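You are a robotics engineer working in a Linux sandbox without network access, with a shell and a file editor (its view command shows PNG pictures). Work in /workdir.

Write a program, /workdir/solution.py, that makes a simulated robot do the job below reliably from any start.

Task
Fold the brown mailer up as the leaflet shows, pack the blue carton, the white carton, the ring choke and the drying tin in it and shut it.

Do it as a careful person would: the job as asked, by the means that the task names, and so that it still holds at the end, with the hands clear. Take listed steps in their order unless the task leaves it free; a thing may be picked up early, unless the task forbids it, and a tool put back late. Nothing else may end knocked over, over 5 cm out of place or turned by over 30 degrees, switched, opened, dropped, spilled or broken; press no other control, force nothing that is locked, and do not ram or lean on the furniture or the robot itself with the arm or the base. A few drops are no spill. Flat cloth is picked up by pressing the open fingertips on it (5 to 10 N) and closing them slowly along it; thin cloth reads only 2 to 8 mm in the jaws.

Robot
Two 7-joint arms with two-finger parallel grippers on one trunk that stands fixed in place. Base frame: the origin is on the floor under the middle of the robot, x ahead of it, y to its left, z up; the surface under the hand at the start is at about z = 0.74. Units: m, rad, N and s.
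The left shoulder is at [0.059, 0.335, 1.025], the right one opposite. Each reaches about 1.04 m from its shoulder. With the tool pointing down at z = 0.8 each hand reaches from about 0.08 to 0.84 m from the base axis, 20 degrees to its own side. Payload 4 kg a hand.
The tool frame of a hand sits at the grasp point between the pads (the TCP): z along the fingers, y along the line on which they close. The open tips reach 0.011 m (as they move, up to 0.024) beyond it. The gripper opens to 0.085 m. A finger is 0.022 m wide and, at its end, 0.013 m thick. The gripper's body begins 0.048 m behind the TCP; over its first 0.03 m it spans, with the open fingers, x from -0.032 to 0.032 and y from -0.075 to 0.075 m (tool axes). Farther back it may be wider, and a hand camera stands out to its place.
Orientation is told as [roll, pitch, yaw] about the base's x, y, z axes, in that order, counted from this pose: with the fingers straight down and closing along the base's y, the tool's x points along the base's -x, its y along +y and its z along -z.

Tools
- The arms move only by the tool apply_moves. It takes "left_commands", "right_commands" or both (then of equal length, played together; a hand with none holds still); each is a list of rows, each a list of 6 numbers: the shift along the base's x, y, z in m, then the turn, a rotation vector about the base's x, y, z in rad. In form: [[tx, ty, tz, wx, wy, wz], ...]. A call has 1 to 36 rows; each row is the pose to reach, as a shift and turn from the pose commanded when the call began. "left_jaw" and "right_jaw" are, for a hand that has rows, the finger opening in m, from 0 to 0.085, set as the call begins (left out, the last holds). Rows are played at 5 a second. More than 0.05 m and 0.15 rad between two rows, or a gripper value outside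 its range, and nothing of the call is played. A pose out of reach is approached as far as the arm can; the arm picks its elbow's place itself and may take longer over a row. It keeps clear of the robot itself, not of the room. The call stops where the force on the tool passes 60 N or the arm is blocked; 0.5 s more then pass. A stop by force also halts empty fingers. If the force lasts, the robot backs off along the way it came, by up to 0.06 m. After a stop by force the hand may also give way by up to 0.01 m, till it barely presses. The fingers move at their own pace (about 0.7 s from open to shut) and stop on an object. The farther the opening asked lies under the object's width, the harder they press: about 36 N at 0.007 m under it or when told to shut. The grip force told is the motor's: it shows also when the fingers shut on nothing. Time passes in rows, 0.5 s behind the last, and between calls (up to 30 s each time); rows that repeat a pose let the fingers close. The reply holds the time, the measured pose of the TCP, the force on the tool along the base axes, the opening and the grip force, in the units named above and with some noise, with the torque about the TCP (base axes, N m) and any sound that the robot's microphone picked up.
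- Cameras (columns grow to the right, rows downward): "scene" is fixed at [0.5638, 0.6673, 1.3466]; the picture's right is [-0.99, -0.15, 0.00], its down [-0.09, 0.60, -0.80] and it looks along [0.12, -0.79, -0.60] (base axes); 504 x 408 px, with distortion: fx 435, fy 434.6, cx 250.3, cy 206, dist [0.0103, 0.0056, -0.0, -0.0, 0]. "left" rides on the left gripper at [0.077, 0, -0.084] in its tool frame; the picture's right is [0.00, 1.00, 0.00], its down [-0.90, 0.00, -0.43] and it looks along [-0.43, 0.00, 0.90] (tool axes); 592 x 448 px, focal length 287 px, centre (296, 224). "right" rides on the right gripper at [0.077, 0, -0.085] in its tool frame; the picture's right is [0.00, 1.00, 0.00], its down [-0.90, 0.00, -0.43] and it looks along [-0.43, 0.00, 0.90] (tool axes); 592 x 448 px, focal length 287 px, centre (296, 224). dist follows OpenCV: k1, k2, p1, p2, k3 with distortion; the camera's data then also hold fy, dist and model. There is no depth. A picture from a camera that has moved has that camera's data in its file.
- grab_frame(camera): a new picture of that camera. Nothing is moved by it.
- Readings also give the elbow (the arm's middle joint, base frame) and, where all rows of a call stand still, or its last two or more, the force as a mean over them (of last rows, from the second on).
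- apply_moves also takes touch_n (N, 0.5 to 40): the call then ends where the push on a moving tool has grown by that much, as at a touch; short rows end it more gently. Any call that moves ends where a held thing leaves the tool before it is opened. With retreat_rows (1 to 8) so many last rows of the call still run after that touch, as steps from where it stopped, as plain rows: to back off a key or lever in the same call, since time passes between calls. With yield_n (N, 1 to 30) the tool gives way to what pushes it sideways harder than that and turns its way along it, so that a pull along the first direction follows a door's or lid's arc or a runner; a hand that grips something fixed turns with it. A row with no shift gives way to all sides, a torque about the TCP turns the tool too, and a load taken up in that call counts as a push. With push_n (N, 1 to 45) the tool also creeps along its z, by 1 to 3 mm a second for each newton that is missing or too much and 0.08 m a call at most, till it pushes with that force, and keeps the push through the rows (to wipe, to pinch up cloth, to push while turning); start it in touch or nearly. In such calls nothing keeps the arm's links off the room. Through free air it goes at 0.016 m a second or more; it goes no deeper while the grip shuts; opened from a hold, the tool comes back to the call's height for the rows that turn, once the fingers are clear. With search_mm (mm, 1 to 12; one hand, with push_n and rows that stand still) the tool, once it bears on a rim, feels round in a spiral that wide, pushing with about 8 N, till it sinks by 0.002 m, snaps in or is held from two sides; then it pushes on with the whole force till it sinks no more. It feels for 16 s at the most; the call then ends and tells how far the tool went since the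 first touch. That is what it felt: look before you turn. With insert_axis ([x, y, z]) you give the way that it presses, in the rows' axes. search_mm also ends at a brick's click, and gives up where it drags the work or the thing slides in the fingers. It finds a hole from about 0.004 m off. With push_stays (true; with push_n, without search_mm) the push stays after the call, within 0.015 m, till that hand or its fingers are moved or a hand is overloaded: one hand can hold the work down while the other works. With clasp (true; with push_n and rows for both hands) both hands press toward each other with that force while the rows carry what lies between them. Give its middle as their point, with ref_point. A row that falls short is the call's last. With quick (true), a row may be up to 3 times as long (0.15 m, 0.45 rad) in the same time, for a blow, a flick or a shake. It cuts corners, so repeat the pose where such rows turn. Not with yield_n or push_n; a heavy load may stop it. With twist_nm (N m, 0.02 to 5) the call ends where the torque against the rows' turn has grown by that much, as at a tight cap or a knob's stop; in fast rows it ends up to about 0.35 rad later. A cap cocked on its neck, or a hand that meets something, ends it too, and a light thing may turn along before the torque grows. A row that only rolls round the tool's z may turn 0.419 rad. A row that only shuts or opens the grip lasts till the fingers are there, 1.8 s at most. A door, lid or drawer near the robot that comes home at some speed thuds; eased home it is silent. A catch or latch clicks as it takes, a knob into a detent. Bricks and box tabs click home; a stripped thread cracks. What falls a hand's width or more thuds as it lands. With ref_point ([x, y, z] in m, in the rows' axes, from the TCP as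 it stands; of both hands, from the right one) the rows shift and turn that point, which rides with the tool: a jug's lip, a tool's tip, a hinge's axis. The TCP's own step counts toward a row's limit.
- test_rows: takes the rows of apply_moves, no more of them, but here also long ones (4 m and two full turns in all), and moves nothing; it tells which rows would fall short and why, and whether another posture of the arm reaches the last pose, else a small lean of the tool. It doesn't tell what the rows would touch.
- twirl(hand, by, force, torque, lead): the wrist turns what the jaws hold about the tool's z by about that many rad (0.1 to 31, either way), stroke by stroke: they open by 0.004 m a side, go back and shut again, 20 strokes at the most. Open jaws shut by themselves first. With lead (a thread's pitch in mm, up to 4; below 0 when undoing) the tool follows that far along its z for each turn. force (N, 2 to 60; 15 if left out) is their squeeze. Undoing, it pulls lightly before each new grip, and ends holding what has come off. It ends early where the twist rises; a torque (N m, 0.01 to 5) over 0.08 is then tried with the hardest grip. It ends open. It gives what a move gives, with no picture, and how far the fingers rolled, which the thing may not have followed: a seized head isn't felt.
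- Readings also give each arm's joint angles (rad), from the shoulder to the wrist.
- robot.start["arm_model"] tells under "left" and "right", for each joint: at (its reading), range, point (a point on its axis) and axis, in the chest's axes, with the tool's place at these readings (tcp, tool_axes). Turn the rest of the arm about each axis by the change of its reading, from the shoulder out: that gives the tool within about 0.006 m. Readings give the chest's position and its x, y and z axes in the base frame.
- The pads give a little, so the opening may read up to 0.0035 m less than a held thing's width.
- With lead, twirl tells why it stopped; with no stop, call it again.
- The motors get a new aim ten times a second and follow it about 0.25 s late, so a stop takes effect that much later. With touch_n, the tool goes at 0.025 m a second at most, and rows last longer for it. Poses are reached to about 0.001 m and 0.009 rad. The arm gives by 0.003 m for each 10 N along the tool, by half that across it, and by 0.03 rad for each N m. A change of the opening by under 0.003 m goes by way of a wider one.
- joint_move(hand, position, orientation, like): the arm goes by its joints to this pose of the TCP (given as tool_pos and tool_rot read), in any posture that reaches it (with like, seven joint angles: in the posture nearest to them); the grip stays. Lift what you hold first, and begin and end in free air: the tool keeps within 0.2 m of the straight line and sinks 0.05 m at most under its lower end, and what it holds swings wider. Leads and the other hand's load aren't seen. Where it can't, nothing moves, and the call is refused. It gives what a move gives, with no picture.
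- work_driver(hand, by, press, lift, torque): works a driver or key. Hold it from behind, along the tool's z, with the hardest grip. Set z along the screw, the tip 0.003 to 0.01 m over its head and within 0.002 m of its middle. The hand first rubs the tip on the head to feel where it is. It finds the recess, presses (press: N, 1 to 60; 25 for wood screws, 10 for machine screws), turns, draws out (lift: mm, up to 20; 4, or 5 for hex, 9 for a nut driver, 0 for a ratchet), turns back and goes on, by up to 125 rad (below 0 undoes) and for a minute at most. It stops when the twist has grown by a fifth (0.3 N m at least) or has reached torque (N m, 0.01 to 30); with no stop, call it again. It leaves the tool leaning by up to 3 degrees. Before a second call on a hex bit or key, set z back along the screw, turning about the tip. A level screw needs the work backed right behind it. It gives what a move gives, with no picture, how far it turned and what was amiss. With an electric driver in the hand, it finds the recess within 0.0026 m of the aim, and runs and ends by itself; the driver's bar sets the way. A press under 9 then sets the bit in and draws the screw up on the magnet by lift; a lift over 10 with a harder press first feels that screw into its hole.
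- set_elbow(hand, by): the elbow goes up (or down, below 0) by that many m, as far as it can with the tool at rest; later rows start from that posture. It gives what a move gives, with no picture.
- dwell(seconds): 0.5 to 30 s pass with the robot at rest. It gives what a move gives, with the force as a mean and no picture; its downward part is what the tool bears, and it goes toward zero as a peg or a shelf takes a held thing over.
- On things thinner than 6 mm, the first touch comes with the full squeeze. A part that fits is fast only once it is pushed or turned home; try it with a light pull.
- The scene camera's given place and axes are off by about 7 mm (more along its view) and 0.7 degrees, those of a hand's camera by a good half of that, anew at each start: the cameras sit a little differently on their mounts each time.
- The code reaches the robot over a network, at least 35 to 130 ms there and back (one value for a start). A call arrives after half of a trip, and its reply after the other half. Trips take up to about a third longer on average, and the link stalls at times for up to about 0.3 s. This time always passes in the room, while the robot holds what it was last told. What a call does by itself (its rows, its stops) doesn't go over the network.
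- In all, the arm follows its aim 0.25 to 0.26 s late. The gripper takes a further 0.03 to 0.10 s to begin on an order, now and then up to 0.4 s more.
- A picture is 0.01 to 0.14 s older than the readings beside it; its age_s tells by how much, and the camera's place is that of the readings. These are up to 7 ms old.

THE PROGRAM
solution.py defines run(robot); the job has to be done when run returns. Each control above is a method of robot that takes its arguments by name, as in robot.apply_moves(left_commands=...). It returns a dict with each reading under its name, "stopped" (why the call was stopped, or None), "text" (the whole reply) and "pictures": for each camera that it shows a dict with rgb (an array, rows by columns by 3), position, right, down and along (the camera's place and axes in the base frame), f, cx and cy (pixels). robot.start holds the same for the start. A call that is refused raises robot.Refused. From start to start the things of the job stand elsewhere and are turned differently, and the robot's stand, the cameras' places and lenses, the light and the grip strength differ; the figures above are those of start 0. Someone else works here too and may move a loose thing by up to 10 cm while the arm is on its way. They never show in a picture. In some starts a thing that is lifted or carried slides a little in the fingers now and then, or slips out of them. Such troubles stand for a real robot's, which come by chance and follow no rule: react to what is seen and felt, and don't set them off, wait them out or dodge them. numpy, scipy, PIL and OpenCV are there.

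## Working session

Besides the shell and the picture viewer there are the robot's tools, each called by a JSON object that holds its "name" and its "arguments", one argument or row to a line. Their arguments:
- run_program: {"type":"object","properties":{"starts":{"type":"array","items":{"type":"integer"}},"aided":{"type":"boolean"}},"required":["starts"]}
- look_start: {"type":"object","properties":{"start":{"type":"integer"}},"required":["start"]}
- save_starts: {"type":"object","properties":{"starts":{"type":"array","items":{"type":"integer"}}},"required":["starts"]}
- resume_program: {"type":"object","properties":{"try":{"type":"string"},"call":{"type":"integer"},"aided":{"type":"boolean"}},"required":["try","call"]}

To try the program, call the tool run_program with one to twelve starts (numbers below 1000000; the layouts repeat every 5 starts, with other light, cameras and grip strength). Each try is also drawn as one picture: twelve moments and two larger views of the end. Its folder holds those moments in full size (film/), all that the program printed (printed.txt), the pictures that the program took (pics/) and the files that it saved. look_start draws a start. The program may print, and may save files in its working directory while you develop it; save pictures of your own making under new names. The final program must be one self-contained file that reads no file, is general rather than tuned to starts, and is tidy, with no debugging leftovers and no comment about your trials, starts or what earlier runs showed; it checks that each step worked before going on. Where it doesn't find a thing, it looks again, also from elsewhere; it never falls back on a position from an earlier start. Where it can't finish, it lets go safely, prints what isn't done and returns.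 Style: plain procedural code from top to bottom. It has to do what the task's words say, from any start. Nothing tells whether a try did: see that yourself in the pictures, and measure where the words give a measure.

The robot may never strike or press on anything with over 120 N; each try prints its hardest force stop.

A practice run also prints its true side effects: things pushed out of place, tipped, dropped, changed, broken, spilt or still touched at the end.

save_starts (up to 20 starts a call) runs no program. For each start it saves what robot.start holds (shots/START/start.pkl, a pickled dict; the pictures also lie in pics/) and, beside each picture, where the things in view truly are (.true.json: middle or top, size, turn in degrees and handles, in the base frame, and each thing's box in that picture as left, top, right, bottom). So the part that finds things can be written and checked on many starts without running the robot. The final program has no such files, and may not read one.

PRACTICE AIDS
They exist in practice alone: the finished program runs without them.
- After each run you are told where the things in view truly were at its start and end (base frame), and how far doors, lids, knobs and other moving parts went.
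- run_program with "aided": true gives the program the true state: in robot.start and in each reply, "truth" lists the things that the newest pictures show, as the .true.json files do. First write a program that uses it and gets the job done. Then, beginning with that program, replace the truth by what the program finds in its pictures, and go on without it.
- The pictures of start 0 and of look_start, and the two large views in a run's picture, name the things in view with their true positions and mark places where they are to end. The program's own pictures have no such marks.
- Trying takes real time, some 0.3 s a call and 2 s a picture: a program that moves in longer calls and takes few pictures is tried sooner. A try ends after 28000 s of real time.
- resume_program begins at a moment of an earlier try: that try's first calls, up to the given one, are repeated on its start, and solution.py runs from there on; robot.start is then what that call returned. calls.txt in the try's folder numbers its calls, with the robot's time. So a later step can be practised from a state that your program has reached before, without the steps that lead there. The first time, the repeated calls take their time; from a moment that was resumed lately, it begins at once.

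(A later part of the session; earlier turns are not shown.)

```bash
cd /workdir && ls -la . src dev && cat src/10_motion.py
```

```text
.:
total 60
drwxr-xr-x  9 agent agent  4096 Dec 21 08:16 .
drwxr-xr-x 22 root  root   4096 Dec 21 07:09 ..
drwxr-xr-x  2 agent agent  4096 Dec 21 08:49 __pycache__
drwxr-xr-x  2 agent agent  4096 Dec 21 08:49 dev
drwxr-xr-x  2 agent agent  4096 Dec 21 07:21 pics
drwxr-xr-x 28 agent agent  4096 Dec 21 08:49 runs
drwxr-xr-x 22 agent agent  4096 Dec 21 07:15 shots
-rw-r--r--  1 agent agent 17020 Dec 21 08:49 solution.py
drwxr-xr-x  2 agent agent  4096 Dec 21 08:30 src
drwxr-xr-x  3 agent agent  4096 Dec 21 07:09 start0

dev:
total 96
drwxr-xr-x 2 agent agent 4096 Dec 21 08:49 .
drwxr-xr-x 9 agent agent 4096 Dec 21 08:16 ..
-rw-r--r-- 1 agent agent 4921 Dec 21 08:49 dry.py
-rw-r--r-- 1 agent agent  967 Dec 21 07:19 e1.py
-rw-r--r-- 1 agent agent  980 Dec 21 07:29 e2.py
-rw-r--r-- 1 agent agent 2267 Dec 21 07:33 e3.py
-rw-r--r-- 1 agent agent 1453 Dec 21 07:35 e4.py
-rw-r--r-- 1 agent agent 1456 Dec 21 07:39 e5.py
-rw-r--r-- 1 agent agent  919 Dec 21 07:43 e6.py
-rw-r--r-- 1 agent agent 1053 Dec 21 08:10 e7.py
-rw-r--r-- 1 agent agent 3010 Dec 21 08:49 hooks.py
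-rw-r--r-- 1 agent agent 1941 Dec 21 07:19 kin.py
-rwxr-xr-x 1 agent agent  133 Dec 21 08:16 last.sh
-rw-r--r-- 1 agent agent 5278 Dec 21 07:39 lib.py
-rwxr-xr-x 1 agent agent  107 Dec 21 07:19 mk.sh
-rwxr-xr-x 1 agent agent  229 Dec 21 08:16 mk2.sh
-rw-r--r-- 1 agent agent  761 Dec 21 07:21 mont.py
-rw-r--r-- 1 agent agent 3495 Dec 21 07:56 t.py
-rw-r--r-- 1 agent agent  994 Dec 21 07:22 vis.py
-rw-r--r-- 1 agent agent 1021 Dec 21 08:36 x1.py
-rw-r--r-- 1 agent agent  777 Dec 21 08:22 x2.py
-rw-r--r-- 1 agent agent  420 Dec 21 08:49 x3.py

src:
total 24
drwxr-xr-x 2 agent agent 4096 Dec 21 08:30 .
drwxr-xr-x 9 agent agent 4096 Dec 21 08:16 ..
-rw-r--r-- 1 agent agent 6131 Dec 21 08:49 10_motion.py
-rw-r--r-- 1 agent agent 7455 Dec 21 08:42 50_fold.py
import re

import cv2
import numpy as np
from scipy.spatial.transform import Rotation

HAND = {1: 'left', -1: 'right'}          # a side is +1 (left) or -1 (right)
DOWN = np.diag([-1.0, 1.0, -1.0])        # tool axes at orientation [0, 0, 0]
STATE = {}


class Trouble(Exception):
    """A step did not go as planned."""


# ---------------------------------------------------------------- geometry
# Lengths are in mm and angles in degrees; only the robot's calls use m and rad.
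# A pose is a 4 x 4 matrix.  The mailer's frame has its origin on the table under
# the middle of the bottom, u toward the lid, v to the left and z up.

def sin(angle):
    return np.sin(np.radians(angle))


def cos(angle):
    return np.cos(np.radians(angle))


def shift(x, y, z):
    pose = np.eye(4)
    pose[:3, 3] = x, y, z
    return pose


def turn(axis, angle, about=(0, 0, 0)):
    pose = np.eye(4)
    pose[:3, :3] = cv2.Rodrigues(np.radians(angle) * np.eye(3)['xyz'.index(axis)])[0]
    pose[:3, 3] = np.asarray(about) - pose[:3, :3] @ about
    return pose


def flat_pose(x, y, yaw):
    return shift(x, y, STATE['table']) @ turn('z', yaw)


def yaw_of(pose):
    return np.degrees(np.arctan2(pose[1, 0], pose[0, 0]))


def finger_length(opening):
    """How far the fingertips reach beyond the grasp point."""
    return 24 + 0.0674 * opening - 0.002634 * opening ** 2


def tips(point, side=0, out=0, back=0, spin=0, opening=0):
    """Tool pose with the middle of the fingertips at point.

    The hand leans by out toward its own side and by back toward the robot.  At
    spin 0 the fingers close along v and the camera faces the robot; at spin 90
    they close along u and the camera is on the inner side.
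    """
    pose = turn('x', -side * out) @ turn('y', -back) @ turn('z', side * spin)
    pose[:3, :3] = pose[:3, :3] @ DOWN
    pose[:3, 3] = np.asarray(point, float) - pose[:3, 2] * finger_length(opening)
    return pose


def against(panel, radius, along, **lean):
    """Tool pose whose closed fingertip touches the outside of a panel.

    panel is a frame on the crease: x runs across the panel, y along the crease and
    z into the box.  The fingertip lies radius from the crease.
    """
    axes = tips((0, 0, 0), **lean)[:3, :3]
    depth = 1.5 + np.abs(panel[:3, 2] @ axes[:, :2]) @ (11, 8)
    return tips((panel @ (radius, along, -depth, 1))[:3], **lean)


# ------------------------------------------------------------------ motion

def reading(side, name):
    return np.array(STATE['reply'][f'{HAND[side]}_{name}'], float)


def measured(side):
    pose = shift(*1000 * reading(side, 'tool_pos'))
    pose[:3, :3] = Rotation.from_euler('xyz', reading(side, 'tool_rot')).as_matrix() @ DOWN
    return pose


def gap(side):
    return 1000 * float(reading(side, 'gripper_width'))


def difference(a, b):
    """Shift and rotation vector (rad) that lead from pose a to pose b."""
    return b[:3, 3] - a[:3, 3], Rotation.from_matrix(b[:3, :3] @ a[:3, :3].T).as_rotvec()


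def between(a, b, part):
    offset, rotation = difference(a, b)
    pose = shift(*a[:3, 3] + part * offset)
    pose[:3, :3] = cv2.Rodrigues(part * rotation)[0] @ a[:3, :3]
    return pose


def move(paths, step=40, jaws=None, rest=0, carrying=False, **options):
    """Lead the hands through paths = {side: [poses]}, step mm a row; return why it stopped."""
    count = max(len(path) for path in paths.values())
    paths = {side: [STATE['aim'][side]] + list(path) + [path[-1]] * (count - len(path))
             for side, path in paths.items()}
    rows = {side: [] for side in paths}
    for i in range(count):
        gaps = [difference(path[i], path[i + 1]) for path in paths.values()]
        n = max(1, int(np.ceil(max(max(np.linalg.norm(d) / step, np.linalg.norm(w) / 0.14) for d, w in gaps))))
        for side, path in paths.items():
            rows[side] += [between(path[i], path[i + 1], (k + 1) / n) for k in range(n)]
    rows = {side: poses + [poses[-1]] * rest for side, poses in rows.items()}
    first, resumed = 0, None
    while first < len(next(iter(rows.values()))):
        if -1 in rows and reading(-1, 'elbow')[1] < -0.52:
            STATE['reply'] = STATE['robot'].set_elbow(hand='right', by=0.15)     # keeps it off the room's wall
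        call = dict(options)
        for side, poses in rows.items():
            steps = [difference(STATE['aim'][side], pose) for pose in poses[first:first + 36]]
            call[f'{HAND[side]}_commands'] = [[*map(float, d / 1000), *map(float, w)] for d, w in steps]
            if first == 0 and jaws and side in jaws:
                call[f'{HAND[side]}_jaw'] = float(jaws[side]) / 1000
        reply = STATE['reply'] = STATE['robot'].apply_moves(**call)
        why = reply['stopped'] or next((key for key in reply if 'out of reach' in key), None)
        for side, poses in rows.items():
            STATE['aim'][side] = measured(side) if why else poses[first:first + 36][-1]
        if why and 'left the tool' in why and not carrying:
            # Card that slides off a pushing finger is reported like a lost load.
            first += int(re.search(r'row (\d+)', why).group(1)) - 1
            carrying = first == resumed
            resumed = first
        elif why:
            return why
        else:
            first += 36
    return None


def go(side, *path, step=40, jaw=None, rest=0):
    """Move one hand; it has to get there."""
    why = move({side: path}, step, None if jaw is None else {side: jaw}, rest)
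    if why:
        raise Trouble(f'the {HAND[side]} hand did not get through: {why}')


def set_jaw(side, opening):
    go(side, STATE['aim'][side], jaw=opening, rest=2)


def rise(side, height, jaw=None):
    go(side, shift(0, 0, height) @ STATE['aim'][side], jaw=jaw)


def withdraw(side, length, jaw=None):
    """Draw the hand back along its fingers."""
    go(side, STATE['aim'][side] @ shift(0, 0, -length), jaw=jaw)


def wait(seconds):
    STATE['reply'] = STATE['robot'].dwell(seconds=seconds)


def begin(robot):
    STATE.update(robot=robot, reply=robot.start, table=740.0)
    STATE['aim'] = {side: measured(side) for side in HAND}
```

```bash
cd /workdir && cat src/50_fold.py && cat dev/hooks.py dev/x1.py dev/x3.py dev/mk2.sh dev/last.sh
```

```text
# ------------------------------------------------------- front and back wall

FRONT_HINGE = (-59, 0, 1.5)
BACK_HINGE = (59, 0, 1.5)
OVERHANG_U = -72        # where the table's edge lies under the blank while it is tipped


def slide_blank(blank, goal):
    """Press a fingertip of each hand on a side panel and slide the blank along the table."""
    def press(frame, z):
        return {side: [frame @ tips((0, side * 185, z), side, back=15, opening=30)] for side in HAND}
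    move(press(blank, 20), jaws={1: 30, -1: 30})
    move(press(blank, 1), step=6)
    move(press(between(blank, goal, 1.15), 1), step=3, rest=1)
    move(press(goal, 25))


def fold_back_wall(blank):
    """Tip the blank over the table's edge, take the lid between the left fingers and swing it over."""
    def hold(u, z):
        return blank @ tips((u, 0, z + 9), -1, back=55, opening=50)

    def lid(angle, v=80, hinge=BACK_HINGE):
        lag = turn('y', max(0, angle - 115) * 0.7, (187, 0, 1.5))
        return blank @ turn('y', -angle, hinge) @ lag @ tips((187, v, 1.5), 1, out=90, spin=180, opening=20)

    edge = STATE['edge_u'], 0, 0
    go(-1, hold(-60, 60), hold(-108, 20), jaw=50)
    go(1, blank @ tips((100, 230, 200), 1, out=30, spin=90), lid(35, 190, edge), lid(20, 190, edge), jaw=50)
    go(-1, *[blank @ turn('y', -a, edge) @ np.linalg.inv(blank) @ hold(-108, 3) for a in (0, 8, 16, 25)], step=6, rest=1)
    note('tipped', -1)
    go(1, lid(20, 80, edge), step=20)
    set_jaw(1, 20)
    go(-1, hold(-108, 20), hold(-60, 50), hold(-10, 40), step=15)
    go(-1, hold(-10, 20), hold(-10, -3), step=6, rest=3)
    note('held', 1, -1)
    go(1, *[lid(x) for x in np.linspace(50, 143, 12)], step=14, rest=3)
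    snap('scene'); note('lid', 1, -1)
    wait(15)
    go(1, *[lid(a) for a in (130, 115, 100, 85, 80)], step=15)
    go(1, lid(80, 190), jaw=50)
    go(-1, hold(-10, 20), hold(-40, 50), blank @ tips((-60, -150, 110), -1, out=20, spin=45))
    go(1, blank @ tips((20, 230, 150), 1, out=40, spin=90), blank @ tips((-40, 220, 130), 1, out=20))
    snap('scene'); note('back done')


def wall_frame(end, angle):
    """Frame on the crease of the front (end -1) or back (end 1) wall."""
    return turn('z', 90 - 90 * end) @ shift(59, 0, 1.5) @ turn('y', -angle)


def ear_frame(end, side, wall, angle):
    """Frame on the crease of an ear; y runs up the wall on one side and down it on the other."""
    return wall_frame(end, wall) @ turn('z', 90 * side * end) @ shift(95, 0, 0) @ turn('y', -angle)


def fold_front_wall(blank):
    """Hold the bottom down and lift the overhanging front wall from below."""
    def hold(u, z):
        return blank @ tips((u, 12, z + 4), -1, out=20, spin=90)

    def push(angle):
        return blank @ against(wall_frame(-1, angle), 38, -18, side=1, back=np.interp(angle, (20, 90), (65, 55)))

    start = shift(0, 0, -22) @ push(0)
    go(1, blank @ tips((-120, 120, 90), 1, back=15), blank @ tips((-145, 40, 40), 1, back=45), shift(-40, 0, 0) @ start, jaw=0)
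    go(-1, shift(0, -40, 0) @ hold(-25, 90), hold(-25, 12), jaw=0)
    go(-1, hold(-25, -7), step=4, rest=3)
    note('hold', -1)
    go(1, start, step=15)
    for a, b in ((0, 40), (40, 85)):
        go(1, *[push(x) for x in np.linspace(a, b, 6)], step=8, rest=3)
        note(f'front {b}', 1, -1)
    go(1, push(60), push(38), step=15)
    go(-1, hold(-25, 8), hold(15, 8), hold(15, -7), step=8, rest=3)
    note('hold', 1, -1)
    for a, b in ((45, 85), (85, 135)):
        go(1, *[push(x) for x in np.linspace(a, b, 6)], step=8, rest=3)
        note(f'front {b}', 1, -1)
    snap('scene')
    wait(15)
    go(1, *[push(a) for a in (120, 100, 80, 60)], shift(-30, 0, 30) @ push(60), step=15)
    go(-1, shift(0, -40, 0) @ hold(15, 90))
    go(1, blank @ tips((-120, 120, 110), 1, back=15))
    snap('scene'); note('front done')


# ------------------------------------------------------- ears and side walls

def wall_grip(side, wall, v, height=24, out=25, opening=0):
    """Tool pose that pinches the front wall, the fingertips height above its crease."""
    return turn('y', wall - 90, FRONT_HINGE) @ tips((-59, v, 1.5 + height), side, out=out, spin=90, opening=opening)


def pinch_front_wall(blank, side, wall):
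    grip = blank @ wall_grip(side, wall, side * 20)
    go(side, blank @ tips((-50, side * 90, 130), side, out=20, spin=90), grip @ shift(0, 0, -60), jaw=30)
    go(side, grip, step=15)
    set_jaw(side, 0)
    note('pinched', side)
    go(side, shift(0, 0, -3) @ grip, step=3, rest=3)
    note('pressed', side)


def fold_ear(blank, end, side, wall):
    """Push one ear round with a fingertip, well past square because it springs back."""
    def push(angle):
        return blank @ against(ear_frame(end, side, wall, angle), 31, -26 * side * end, side=side, out=50, back=10 * (end > 0))

    start = shift(10 * end, 0, 0) @ push(0)
    go(side, shift(0, side * 70, 50) @ start, shift(0, side * 40, 0) @ start, jaw=0)
    go(side, start, step=20)
    for a, b in ((0, 90), (90, 150)):
        go(side, *[push(x) for x in np.linspace(a, b, 7)], step=10, rest=3)
        note(f'ear {b}', side, -side)
    snap('scene')
    wait(3)
    go(side, *[push(x) for x in (130, 110, 90, 70, 60)], shift(0, side * 50, 20) @ push(60), step=20)
    note('ear done')


def side_frame(side, angle):
    """Frame on the crease between the bottom and an outer side wall."""
    return turn('z', 90 * side) @ shift(98.4, 0, 1.5) @ turn('y', -angle)


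def crease_side(blank, side):
    """Rock the blank in the other hand, slip a finger under the side flap and bend it up."""
    def push(angle):
        return blank @ against(side_frame(side, angle), 98, 0, side=side, out=50, spin=90)

    held = STATE['aim'][-side]
    under = blank @ tips((0, side * 205, 13), side, out=50, spin=90)
    go(side, shift(0, side * 45, 90) @ under, shift(0, side * 40, 0) @ under, jaw=0)
    go(-side, blank @ turn('x', side * 10, (0, -side * 98, 0)) @ np.linalg.inv(blank) @ shift(0, 0, 3) @ held, step=8, rest=3)
    snap('scene'); note('rocked', -side)
    go(side, under, step=15)
    go(-side, held, step=8, rest=3)
    note('flat', side, -side)
    go(side, *[push(a) for a in range(15, 106, 10)], step=15, rest=3)
    snap('scene'); note('creased', side, -side)
    go(side, *[push(a) for a in (90, 70, 50, 35)], shift(0, side * 40, 10) @ push(35), step=25)
    note('free')


def roll_side(blank, side):
    """Raise the outer wall, roll the inner wall over it with one finger and pinch the two together."""
    def straddle(v, z, out, opening=45):
        """The tip of the inner finger's pad is at v, z."""
        return blank @ tips((0, side * (v + opening / 2 * cos(out)), z - opening / 2 * sin(out)), side, out=out, opening=opening)

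    go(side, straddle(235, 70, 50), straddle(187, 55, 50), jaw=45)
    for path in ([(167, 75, 50), (144, 88, 50), (118, 96, 48), (92, 97, 45)], [(74, 92, 38), (63, 79, 25)], [(59, 63, 15)], [(58, 50, 8)], [(57, 34, 0)]):
        go(side, *[straddle(*p) for p in path], step=8, rest=3)
        snap('scene'); note(f'roll {path[-1]}', side, -side)
    for middle, z, opening in ((86, 28, 32), (92, 25, 20), (95, 24, 0)):
        go(side, blank @ tips((0, side * middle, z), side, opening=opening), step=5)
        set_jaw(side, opening)
        snap('scene'); note(f'close {opening}', side, -side)
    set_jaw(side, 30)
    snap('scene'); note('opened', side)
    rise(side, 80)
    snap('scene', HAND[side]); note('up')


# ---- dev hooks
import builtins
LOG = []
def print(*a): LOG.append(' '.join(str(x) for x in a))
def short(n): return ''.join(w[0] for w in n[13:].split()).upper()
TR = {}
def absorb(r):
    if 'truth' in r:
        TR.clear()
        for t in r['truth']: TR[short(t['name']) if 'now' in t else t['name']] = t
def ang(n): return TR[n]['now'] if n in TR else None
def true_frame():
    t = TR['brown mailer']; return flat_pose(t['centre'][0] * 1000, t['centre'][1] * 1000, t['yaw'] + 90)
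def note(tag='', *sides):
    r = STATE['reply']; absorb(r); B = STATE.get('B', np.eye(4)); m = TR.get('brown mailer')
    s = f"[{STATE['robot'].n}] {r['time']:.0f}s {tag}"
    for side in sides:
        p = (np.linalg.inv(B) @ measured(side) @ shift(0, 0, finger_length(gap(side))))[:3, 3]
        h = HAND[side]; F = r.get(h + '_mean force', r[h + '_force'])
        s += f" | {h[0]} {np.round(p).astype(int).tolist()} F{np.round(F, 1).tolist()} w{gap(side):.1f}"
    s += ' | ' + ' '.join(sorted(f"{k}={t['now']:.0f}" for k, t in TR.items() if 'now' in t and abs(t['now']) > 1.5))
    if m: s += f" M{[round(c * 1000) for c in m['centre']]} y{m['yaw'] + 90:.0f} t{m['tilt']}"
    print(s)
def snap(*cams):
    for c in cams:
        r = STATE['robot'].grab_frame(camera=c); absorb(r)
        if 'truth' in r: STATE['reply'] = dict(STATE['reply'], truth=r['truth'])
BASEKEYS = {'stopped', 'text', 'time', 'truth', 'pictures', 'chest position', 'chest axes', 'arm_model'} | {h + '_' + k for h in ('left', 'right') for k in ('tool_pos', 'tool_rot', 'force', 'torque', 'gripper_width', 'grasp_force', 'joint angles', 'elbow', 'mean force')}
class Spy:
    def __init__(s, robot): s.r = robot; s.start = robot.start; s.Refused = robot.Refused; s.n = 0
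    def __getattr__(s, name):
        def f(**k):
            r = getattr(s.r, name)(**k); s.n += 1; absorb(r)
            odd = [f'{a}: {str(v)[:90]}' for a, v in r.items() if a not in BASEKEYS and not any(x in a for x in ('allow a turn', 'so far', 'mean force', 'stopped in', 'still pressing', 'taken'))]
            if odd or r.get('stopped'): print(f'   !{s.n}', name, (r.get('stopped') or '')[:130], *odd)
            if 'right_elbow' in r and name != 'grab_frame':
                if (r['right_elbow'][1] < -0.52 and 'right_commands' in k) or name == 'set_elbow': print(f'   !{s.n}', name, r['right_elbow'])
                for h in ('left', 'right'):
                    q = np.array(r[h + '_joint angles']); m = np.minimum(q - [-3.054, -2.199, -3.054, 0.035, -3.054, -2.042, -3.054], [3.054, 2.199, 3.054, 2.531, 3.054, 2.042, 3.054] - q)
                    if m.min() < 0.04 and h + '_commands' in k: print(f'   !{s.n} limit', h, m.argmin() + 1)
            return r
        return f
def run(robot):
    try:
        robot = Spy(robot); begin(robot); absorb(robot.start); main(robot)
    except Exception as e:
        import traceback; print(traceback.format_exc()[-900:])
    finally:
        builtins.print('\n'.join(LOG)); builtins.print(' ' * 2500 + '.')
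def main(robot):
    snap('scene'); B = STATE['B'] = true_frame()
    G = flat_pose(480 - OVERHANG_U, 0, 0)
    for k in range(4):
        if np.abs(B - G)[:2, 3].max() < 4 and abs(yaw_of(B)) < 1.5: break
        slide_blank(B, G); B = STATE['B'] = true_frame() if 'DRY' not in globals() else G; note('slid')
    STATE['B'] = B; STATE['edge_u'] = 480 - B[0, 3]
    move({s: [B @ tips((0, s * 200, 150), s)] for s in HAND})
    fold_back_wall(B)
    snap('scene'); B = STATE['B'] = true_frame()
    fold_front_wall(B)
    snap('scene'); B = STATE['B'] = true_frame(); fw = ang('FW') or 78; bw = ang('BW') or 78
    for side in (1, -1):
        go(side, B @ tips((-40, side * 200, 110), side, out=30))
        pinch_front_wall(B, -side, fw)
        fold_ear(B, -1, side, fw); fold_ear(B, 1, side, bw)
        if side == 1:
            withdraw(-side, 0, jaw=30); withdraw(-side, 70)
            snap('scene'); B = STATE['B'] = true_frame(); note('side done')
    if 'DRY' in globals(): crease_side(B, -1); roll_side(B, -1)
def main(robot):
    snap('scene'); B = STATE['B'] = true_frame(); fw = 73; bw = 69
    side = -1
    go(side, B @ tips((-40, side * 200, 110), side, out=30))
    pinch_front_wall(B, -side, fw)
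    fold_ear(B, -1, side, fw); fold_ear(B, 1, side, bw)
    go(-side, B @ shift(0, 0, -4) @ wall_grip(-side, 87, -side * 20), step=5, rest=3); snap('scene'); note('upright', -side)
    crease_side(B, side); roll_side(B, side)
#!/bin/bash
# usage: mk2.sh experiment.py  -> solution.py = src parts + hooks + experiment
cd /workdir; (for f in src/[1-8]*.py; do cat $f; echo; echo; done; cat dev/hooks.py "$@") > solution.py
python3 -m py_compile solution.py
#!/bin/bash
d=$(ls -dt /workdir/runs/*/ | sed -n "${1:-1}p"); echo $d; sed 's/ *$//' $d/printed.txt | grep -v '^ *\.$' | cut -c1-260
```

```bash
cd /workdir && cat dev/dry.py dev/kin.py dev/vis.py dev/mont.py
```

```text
"""Offline dry run: reach, joint limits, hand-hand and hand-table clearance."""
import sys, numpy as np, pickle, importlib.util
sys.path.insert(0,'/workdir/dev')
from kin import fk, ik, AM, rot, R0
from scipy.spatial.transform import Rotation as Rot
def hand_boxes(w):
    """(lo,hi) boxes in the tool frame, mm"""
    L=24+0.0674*w-0.002634*w*w; h=w/2; l0=np.interp(w,[0,45,85],[25,34,44]); B=[]
    for s in (1,-1):
        for x,y0,y1,a,b in ((11,h,h+8,0,6),(11,h,h+14,6,l0),(13,h+8,h+np.interp(w,[0,45],[35,38]),l0,l0+14),(20,min(h,20),np.interp(w,[0,45,85],[41,61,80]),l0+14,L+70)):
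            B.append(([-x,min(s*y0,s*y1),L-b],[x,max(s*y0,s*y1),L-a]))
    B+= [([-20,-40,-80],[20,40,-48]),([-35,-38,-135],[35,38,-78]),([35,-15,-110],[95,15,-80]),([-58,-18,-114],[-35,18,-78]),([-42,-46,-165],[77,46,-135]),([-42,-42,-330],[42,42,-165])]
    return np.array(B,float)
def box_points(B,d=9):
    P=[]
    for lo,hi in B:
        g=[np.linspace(a,b,max(2,int((b-a)/d)+1)) for a,b in zip(lo,hi)]
        G=np.stack(np.meshgrid(*g,indexing='ij'),-1); m=np.ones(G.shape[:3],bool); m[1:-1,1:-1,1:-1]=False; P.append(G[m])
    return np.vstack(P)
def dist(P,B):
    d=np.maximum(B[None,:,0]-P[:,None],P[:,None]-B[None,:,1]); return np.linalg.norm(np.maximum(d,0),axis=2).min()
def segdist(a,b,c,d):
    t=np.linspace(0,1,12)[:,None]; return np.linalg.norm((a+(b-a)*t)[:,None]-(c+(d-c)*t)[None],axis=2).min()
class Fake:
    class Refused(Exception): pass
    def __init__(s,k=2):
        st=pickle.load(open(f'/workdir/shots/{k}/start.pkl','rb')); s.start=st; s.t=0; s.n=0; s.pts={}
        s.q={h:np.array(st[h+'_joint angles']) for h in AM}; s.w={h:85 for h in AM}
        s.P={h:(np.array(st[h+'_tool_pos']),rot(st[h+'_tool_rot'])) for h in AM}
    def reply(s):
        r={'stopped':None,'time':s.t}
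        for h in AM:
            r.update({h+'_tool_pos':s.P[h][0],h+'_tool_rot':Rot.from_matrix(s.P[h][1]@R0).as_euler('xyz'),h+'_force':[0,0,0],h+'_mean force':[0,0,0],h+'_torque':[0,0,0],h+'_gripper_width':s.w[h]/1000,h+'_joint angles':s.q[h],h+'_grasp_force':0,h+'_elbow':fk(h,s.q[h],True)[2][3]})
        return r
    def world(s,h):
        w=round(s.w[h])
        if w not in s.pts: s.pts[w]=box_points(hand_boxes(w))
        return s.pts[w]@s.P[h][1].T+1000*s.P[h][0]
    def apply_moves(s,**k):
        s.n+=1; H=[h for h in AM if h+'_commands' in k]; P0=dict(s.P); N=len(k[H[0]+'_commands']); bad={}
        for h in H:
            if h+'_jaw' in k: s.w[h]=k[h+'_jaw']*1000
        for i in range(N):
            for h in H:
                row=np.array(k[h+'_commands'][i]); s.P[h]=(P0[h][0]+row[:3],Rot.from_rotvec(row[3:]).as_matrix()@P0[h][1])
                s.q[h],e=ik(h,*s.P[h],s.q[h],40)
                if e>2e-3: bad[h+' reach']=max(bad.get(h+' reach',0),round(e*1000))
                lim=np.array(AM[h]['range']); m=np.minimum(s.q[h]-lim[:,0],lim[:,1]-s.q[h])
                if m.min()<0.05: bad[h+' limit']=int(m.argmin())+1
                W=s.world(h); W=W[W[:,0]>476]
                if len(W) and W[:,2].min()<737: bad[h+' table']=round(W[:,2].min()-740)
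            Q=(s.world('left')-1000*s.P['right'][0])@s.P['right'][1]
            d=dist(Q[::2],hand_boxes(s.w['right']))
            if d<15: bad['hands']=min(bad.get('hands',99),round(d))
            J={h:fk(h,s.q[h],True)[2] for h in AM}
            d=min(segdist(J['left'][a],J['left'][a+2] if a<5 else s.P['left'][0]-s.P['left'][1][:,2]*.165,J['right'][b],J['right'][b+2] if b<5 else s.P['right'][0]-s.P['right'][1][:,2]*.165) for a in (3,5) for b in (3,5))
            if d<0.12: bad['arms']=min(bad.get('arms',999),round(d*1000))
            if J['right'][3][1]<-0.58: bad['elbow y']=round(float(J['right'][3][1]),2)
        s.t+=N*0.2+0.6
        if bad:
            import traceback
            where=[f'{f.name}:{f.lineno}' for f in traceback.extract_stack() if 'solution' in f.filename and f.name not in('run','f','move','go','main')]
            print('call',s.n,bad,where)
        return s.reply()
    def set_elbow(s,hand,by):
        s.n+=1; z0=fk(hand,s.q[hand],True)[2][3][2]
        for _ in range(40):
            best=s.q[hand]
            for d in (-0.06,0.06):
                q,e=ik(hand,*s.P[hand],s.q[hand]+np.array([0,0,d,0,0,0,0]))
                if e<1e-3 and fk(hand,q,True)[2][3][2]>fk(hand,best,True)[2][3][2]: best=q
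            s.q[hand]=best
            if fk(hand,best,True)[2][3][2]>z0+by: break
        return s.reply()
    def dwell(s,seconds): s.n+=1; s.t+=seconds; return s.reply()
    def grab_frame(s,camera): s.n+=1; return dict(s.reply(),pictures={camera:s.start['pictures'][camera]})
if __name__=='__main__':
    sys.path.insert(0,'/workdir'); import solution as m
    f=Fake(int(sys.argv[1]) if len(sys.argv)>1 else 2)
    m.true_frame=lambda: m.STATE.get('B',m.flat_pose(602,3,-6)); m.note=lambda *a:None; m.DRY=True
    m.begin(m.Spy(f)); m.main(f); print('calls',f.n,'time',round(f.t))
import numpy as np, pickle
from scipy.spatial.transform import Rotation as Rot
R0=np.diag([-1.,1,-1])
def rot(rpy): return Rot.from_euler('xyz',rpy).as_matrix()@R0
ST=pickle.load(open('/workdir/shots/0/start.pkl','rb'))
AM=ST['arm_model']; CH=np.array([0,0,1.0246])
def rv(a,t):
    K=np.array([[0,-a[2],a[1]],[a[2],0,-a[0]],[-a[1],a[0],0]]); return np.eye(3)+np.sin(t)*K+(1-np.cos(t))*K@K
def fk(h,q,full=False):
    m=AM[h]; R=np.eye(3); t=np.zeros(3); P=[];A=[]
    for i in range(7):
        a=np.array(m['axis'][i]);a/=np.linalg.norm(a);p=np.array(m['point'][i])
        P.append(R@p+t+CH);A.append(R@a)
        Ri=rv(a,q[i]-m['at'][i]); t=t+R@(p-Ri@p); R=R@Ri
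    p=R@np.array(m['tcp'])+t+CH; Rt=R@np.array(m['tool_axes']).T
    return (p,Rt,np.array(P),np.array(A)) if full else (p,Rt)
def ik(h,p,R,q0,it=100):
    q=np.array(q0,float); lim=np.array(AM[h]['range'])
    for k in range(it):
        pp,RR,P,A=fk(h,q,True)
        e=np.r_[p-pp,0.3*Rot.from_matrix(R@RR.T).as_rotvec()]
        if np.linalg.norm(e)<2e-4: break
        J=np.vstack([np.cross(A,pp-P).T,0.3*A.T])
        free=np.ones(7)
        for _ in range(3):
            Jf=J*free
            dq=Jf.T@np.linalg.solve(Jf@Jf.T+1e-4*np.eye(6),e)
            bad=((q>=lim[:,1]-1e-6)&(dq>0))|((q<=lim[:,0]+1e-6)&(dq<0))
            if not bad.any(): break
            free[bad]=0
        s=np.abs(dq).max(); dq*=min(1,0.2/(s+1e-9))
        q=np.clip(q+dq,lim[:,0],lim[:,1])
    return q,np.linalg.norm(e)
if __name__=='__main__':
    for h in AM:
        p,R,P,A=fk(h,np.zeros(7),True); print(h,p.round(4),R.round(2),P.round(4),A.round(2))
    print(fk('left',[0.44, 1.182, -0.55, 0.035, 0.703, 1.588, 2.71]))
    for pitch in (0,-0.3,-0.6,-0.9,-1.2):
      for z in (0.765,0.85,0.95):
        q=AM['left']['at']; 
        for x in np.arange(0.5,1.2,0.01):
            q,e=ik('left',np.array([x,0,z]),rot([0,pitch,0]),q)
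            if e>1e-3: print(pitch,z,x-0.01); break
import numpy as np, json, cv2
from PIL import Image
def load(f):
    c=json.load(open(f[:-4]+'.json')); c={k:(np.array(v) if isinstance(v,list) else v) for k,v in c.items()}
    c['rgb']=np.array(Image.open(f).convert('RGB')); return c
def proj(c,P):
    d=np.asarray(P)-c['position']; z=d@c['along']; x=d@c['right']/z; y=d@c['down']/z
    if 'dist' in c:
        r=x*x+y*y; k=1+c['dist'][0]*r+c['dist'][1]*r*r; x=x*k;y=y*k
    return np.stack([c['cx']+c['f']*x,c['cy']+c.get('fy',c['f'])*y],-1)
def hit(c,u,v,z):
    d=c['along']+(u-c['cx'])/c['f']*c['right']+(v-c['cy'])/c.get('fy',c['f'])*c['down']
    return c['position']+d*(z-c['position'][2])/d[2]
def rect(c,o,yaw,ur,vr,res,z):
    u=np.arange(ur[1],ur[0],-res); v=np.arange(vr[1],vr[0],-res)
    U,V=np.meshgrid(u,v,indexing='ij'); cs,sn=np.cos(yaw),np.sin(yaw)
    P=np.stack([o[0]+cs*U-sn*V,o[1]+sn*U+cs*V,np.full_like(U,z)],-1)
    q=proj(c,P).astype(np.float32)-0.5
    return cv2.remap(c['rgb'],q[...,0],q[...,1],cv2.INTER_CUBIC)
import sys
from PIL import Image, ImageDraw
def mont(files,out,cols=3,scale=1.0,rot=True):
    ims=[]
    for f in files:
        im=Image.open(f).convert('RGB')
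        if rot and ('left' in f.split('/')[-1] or 'right' in f.split('/')[-1]): im=im.rotate(180)
        if scale!=1: im=im.resize((int(im.width*scale),int(im.height*scale)),Image.LANCZOS)
        ImageDraw.Draw(im).text((3,3),f.split('/')[-1],fill=(255,0,255)); ims.append(im)
    w=max(i.width for i in ims);h=max(i.height for i in ims)
    o=Image.new('RGB',(w*min(cols,len(ims)),h*((len(ims)+cols-1)//cols)))
    for k,i in enumerate(ims): o.paste(i,(k%cols*w,k//cols*h))
    o.save(out)
if __name__=='__main__':
    mont(sys.argv[3:],'/workdir/pics/a.png',int(sys.argv[1]),float(sys.argv[2]))
```

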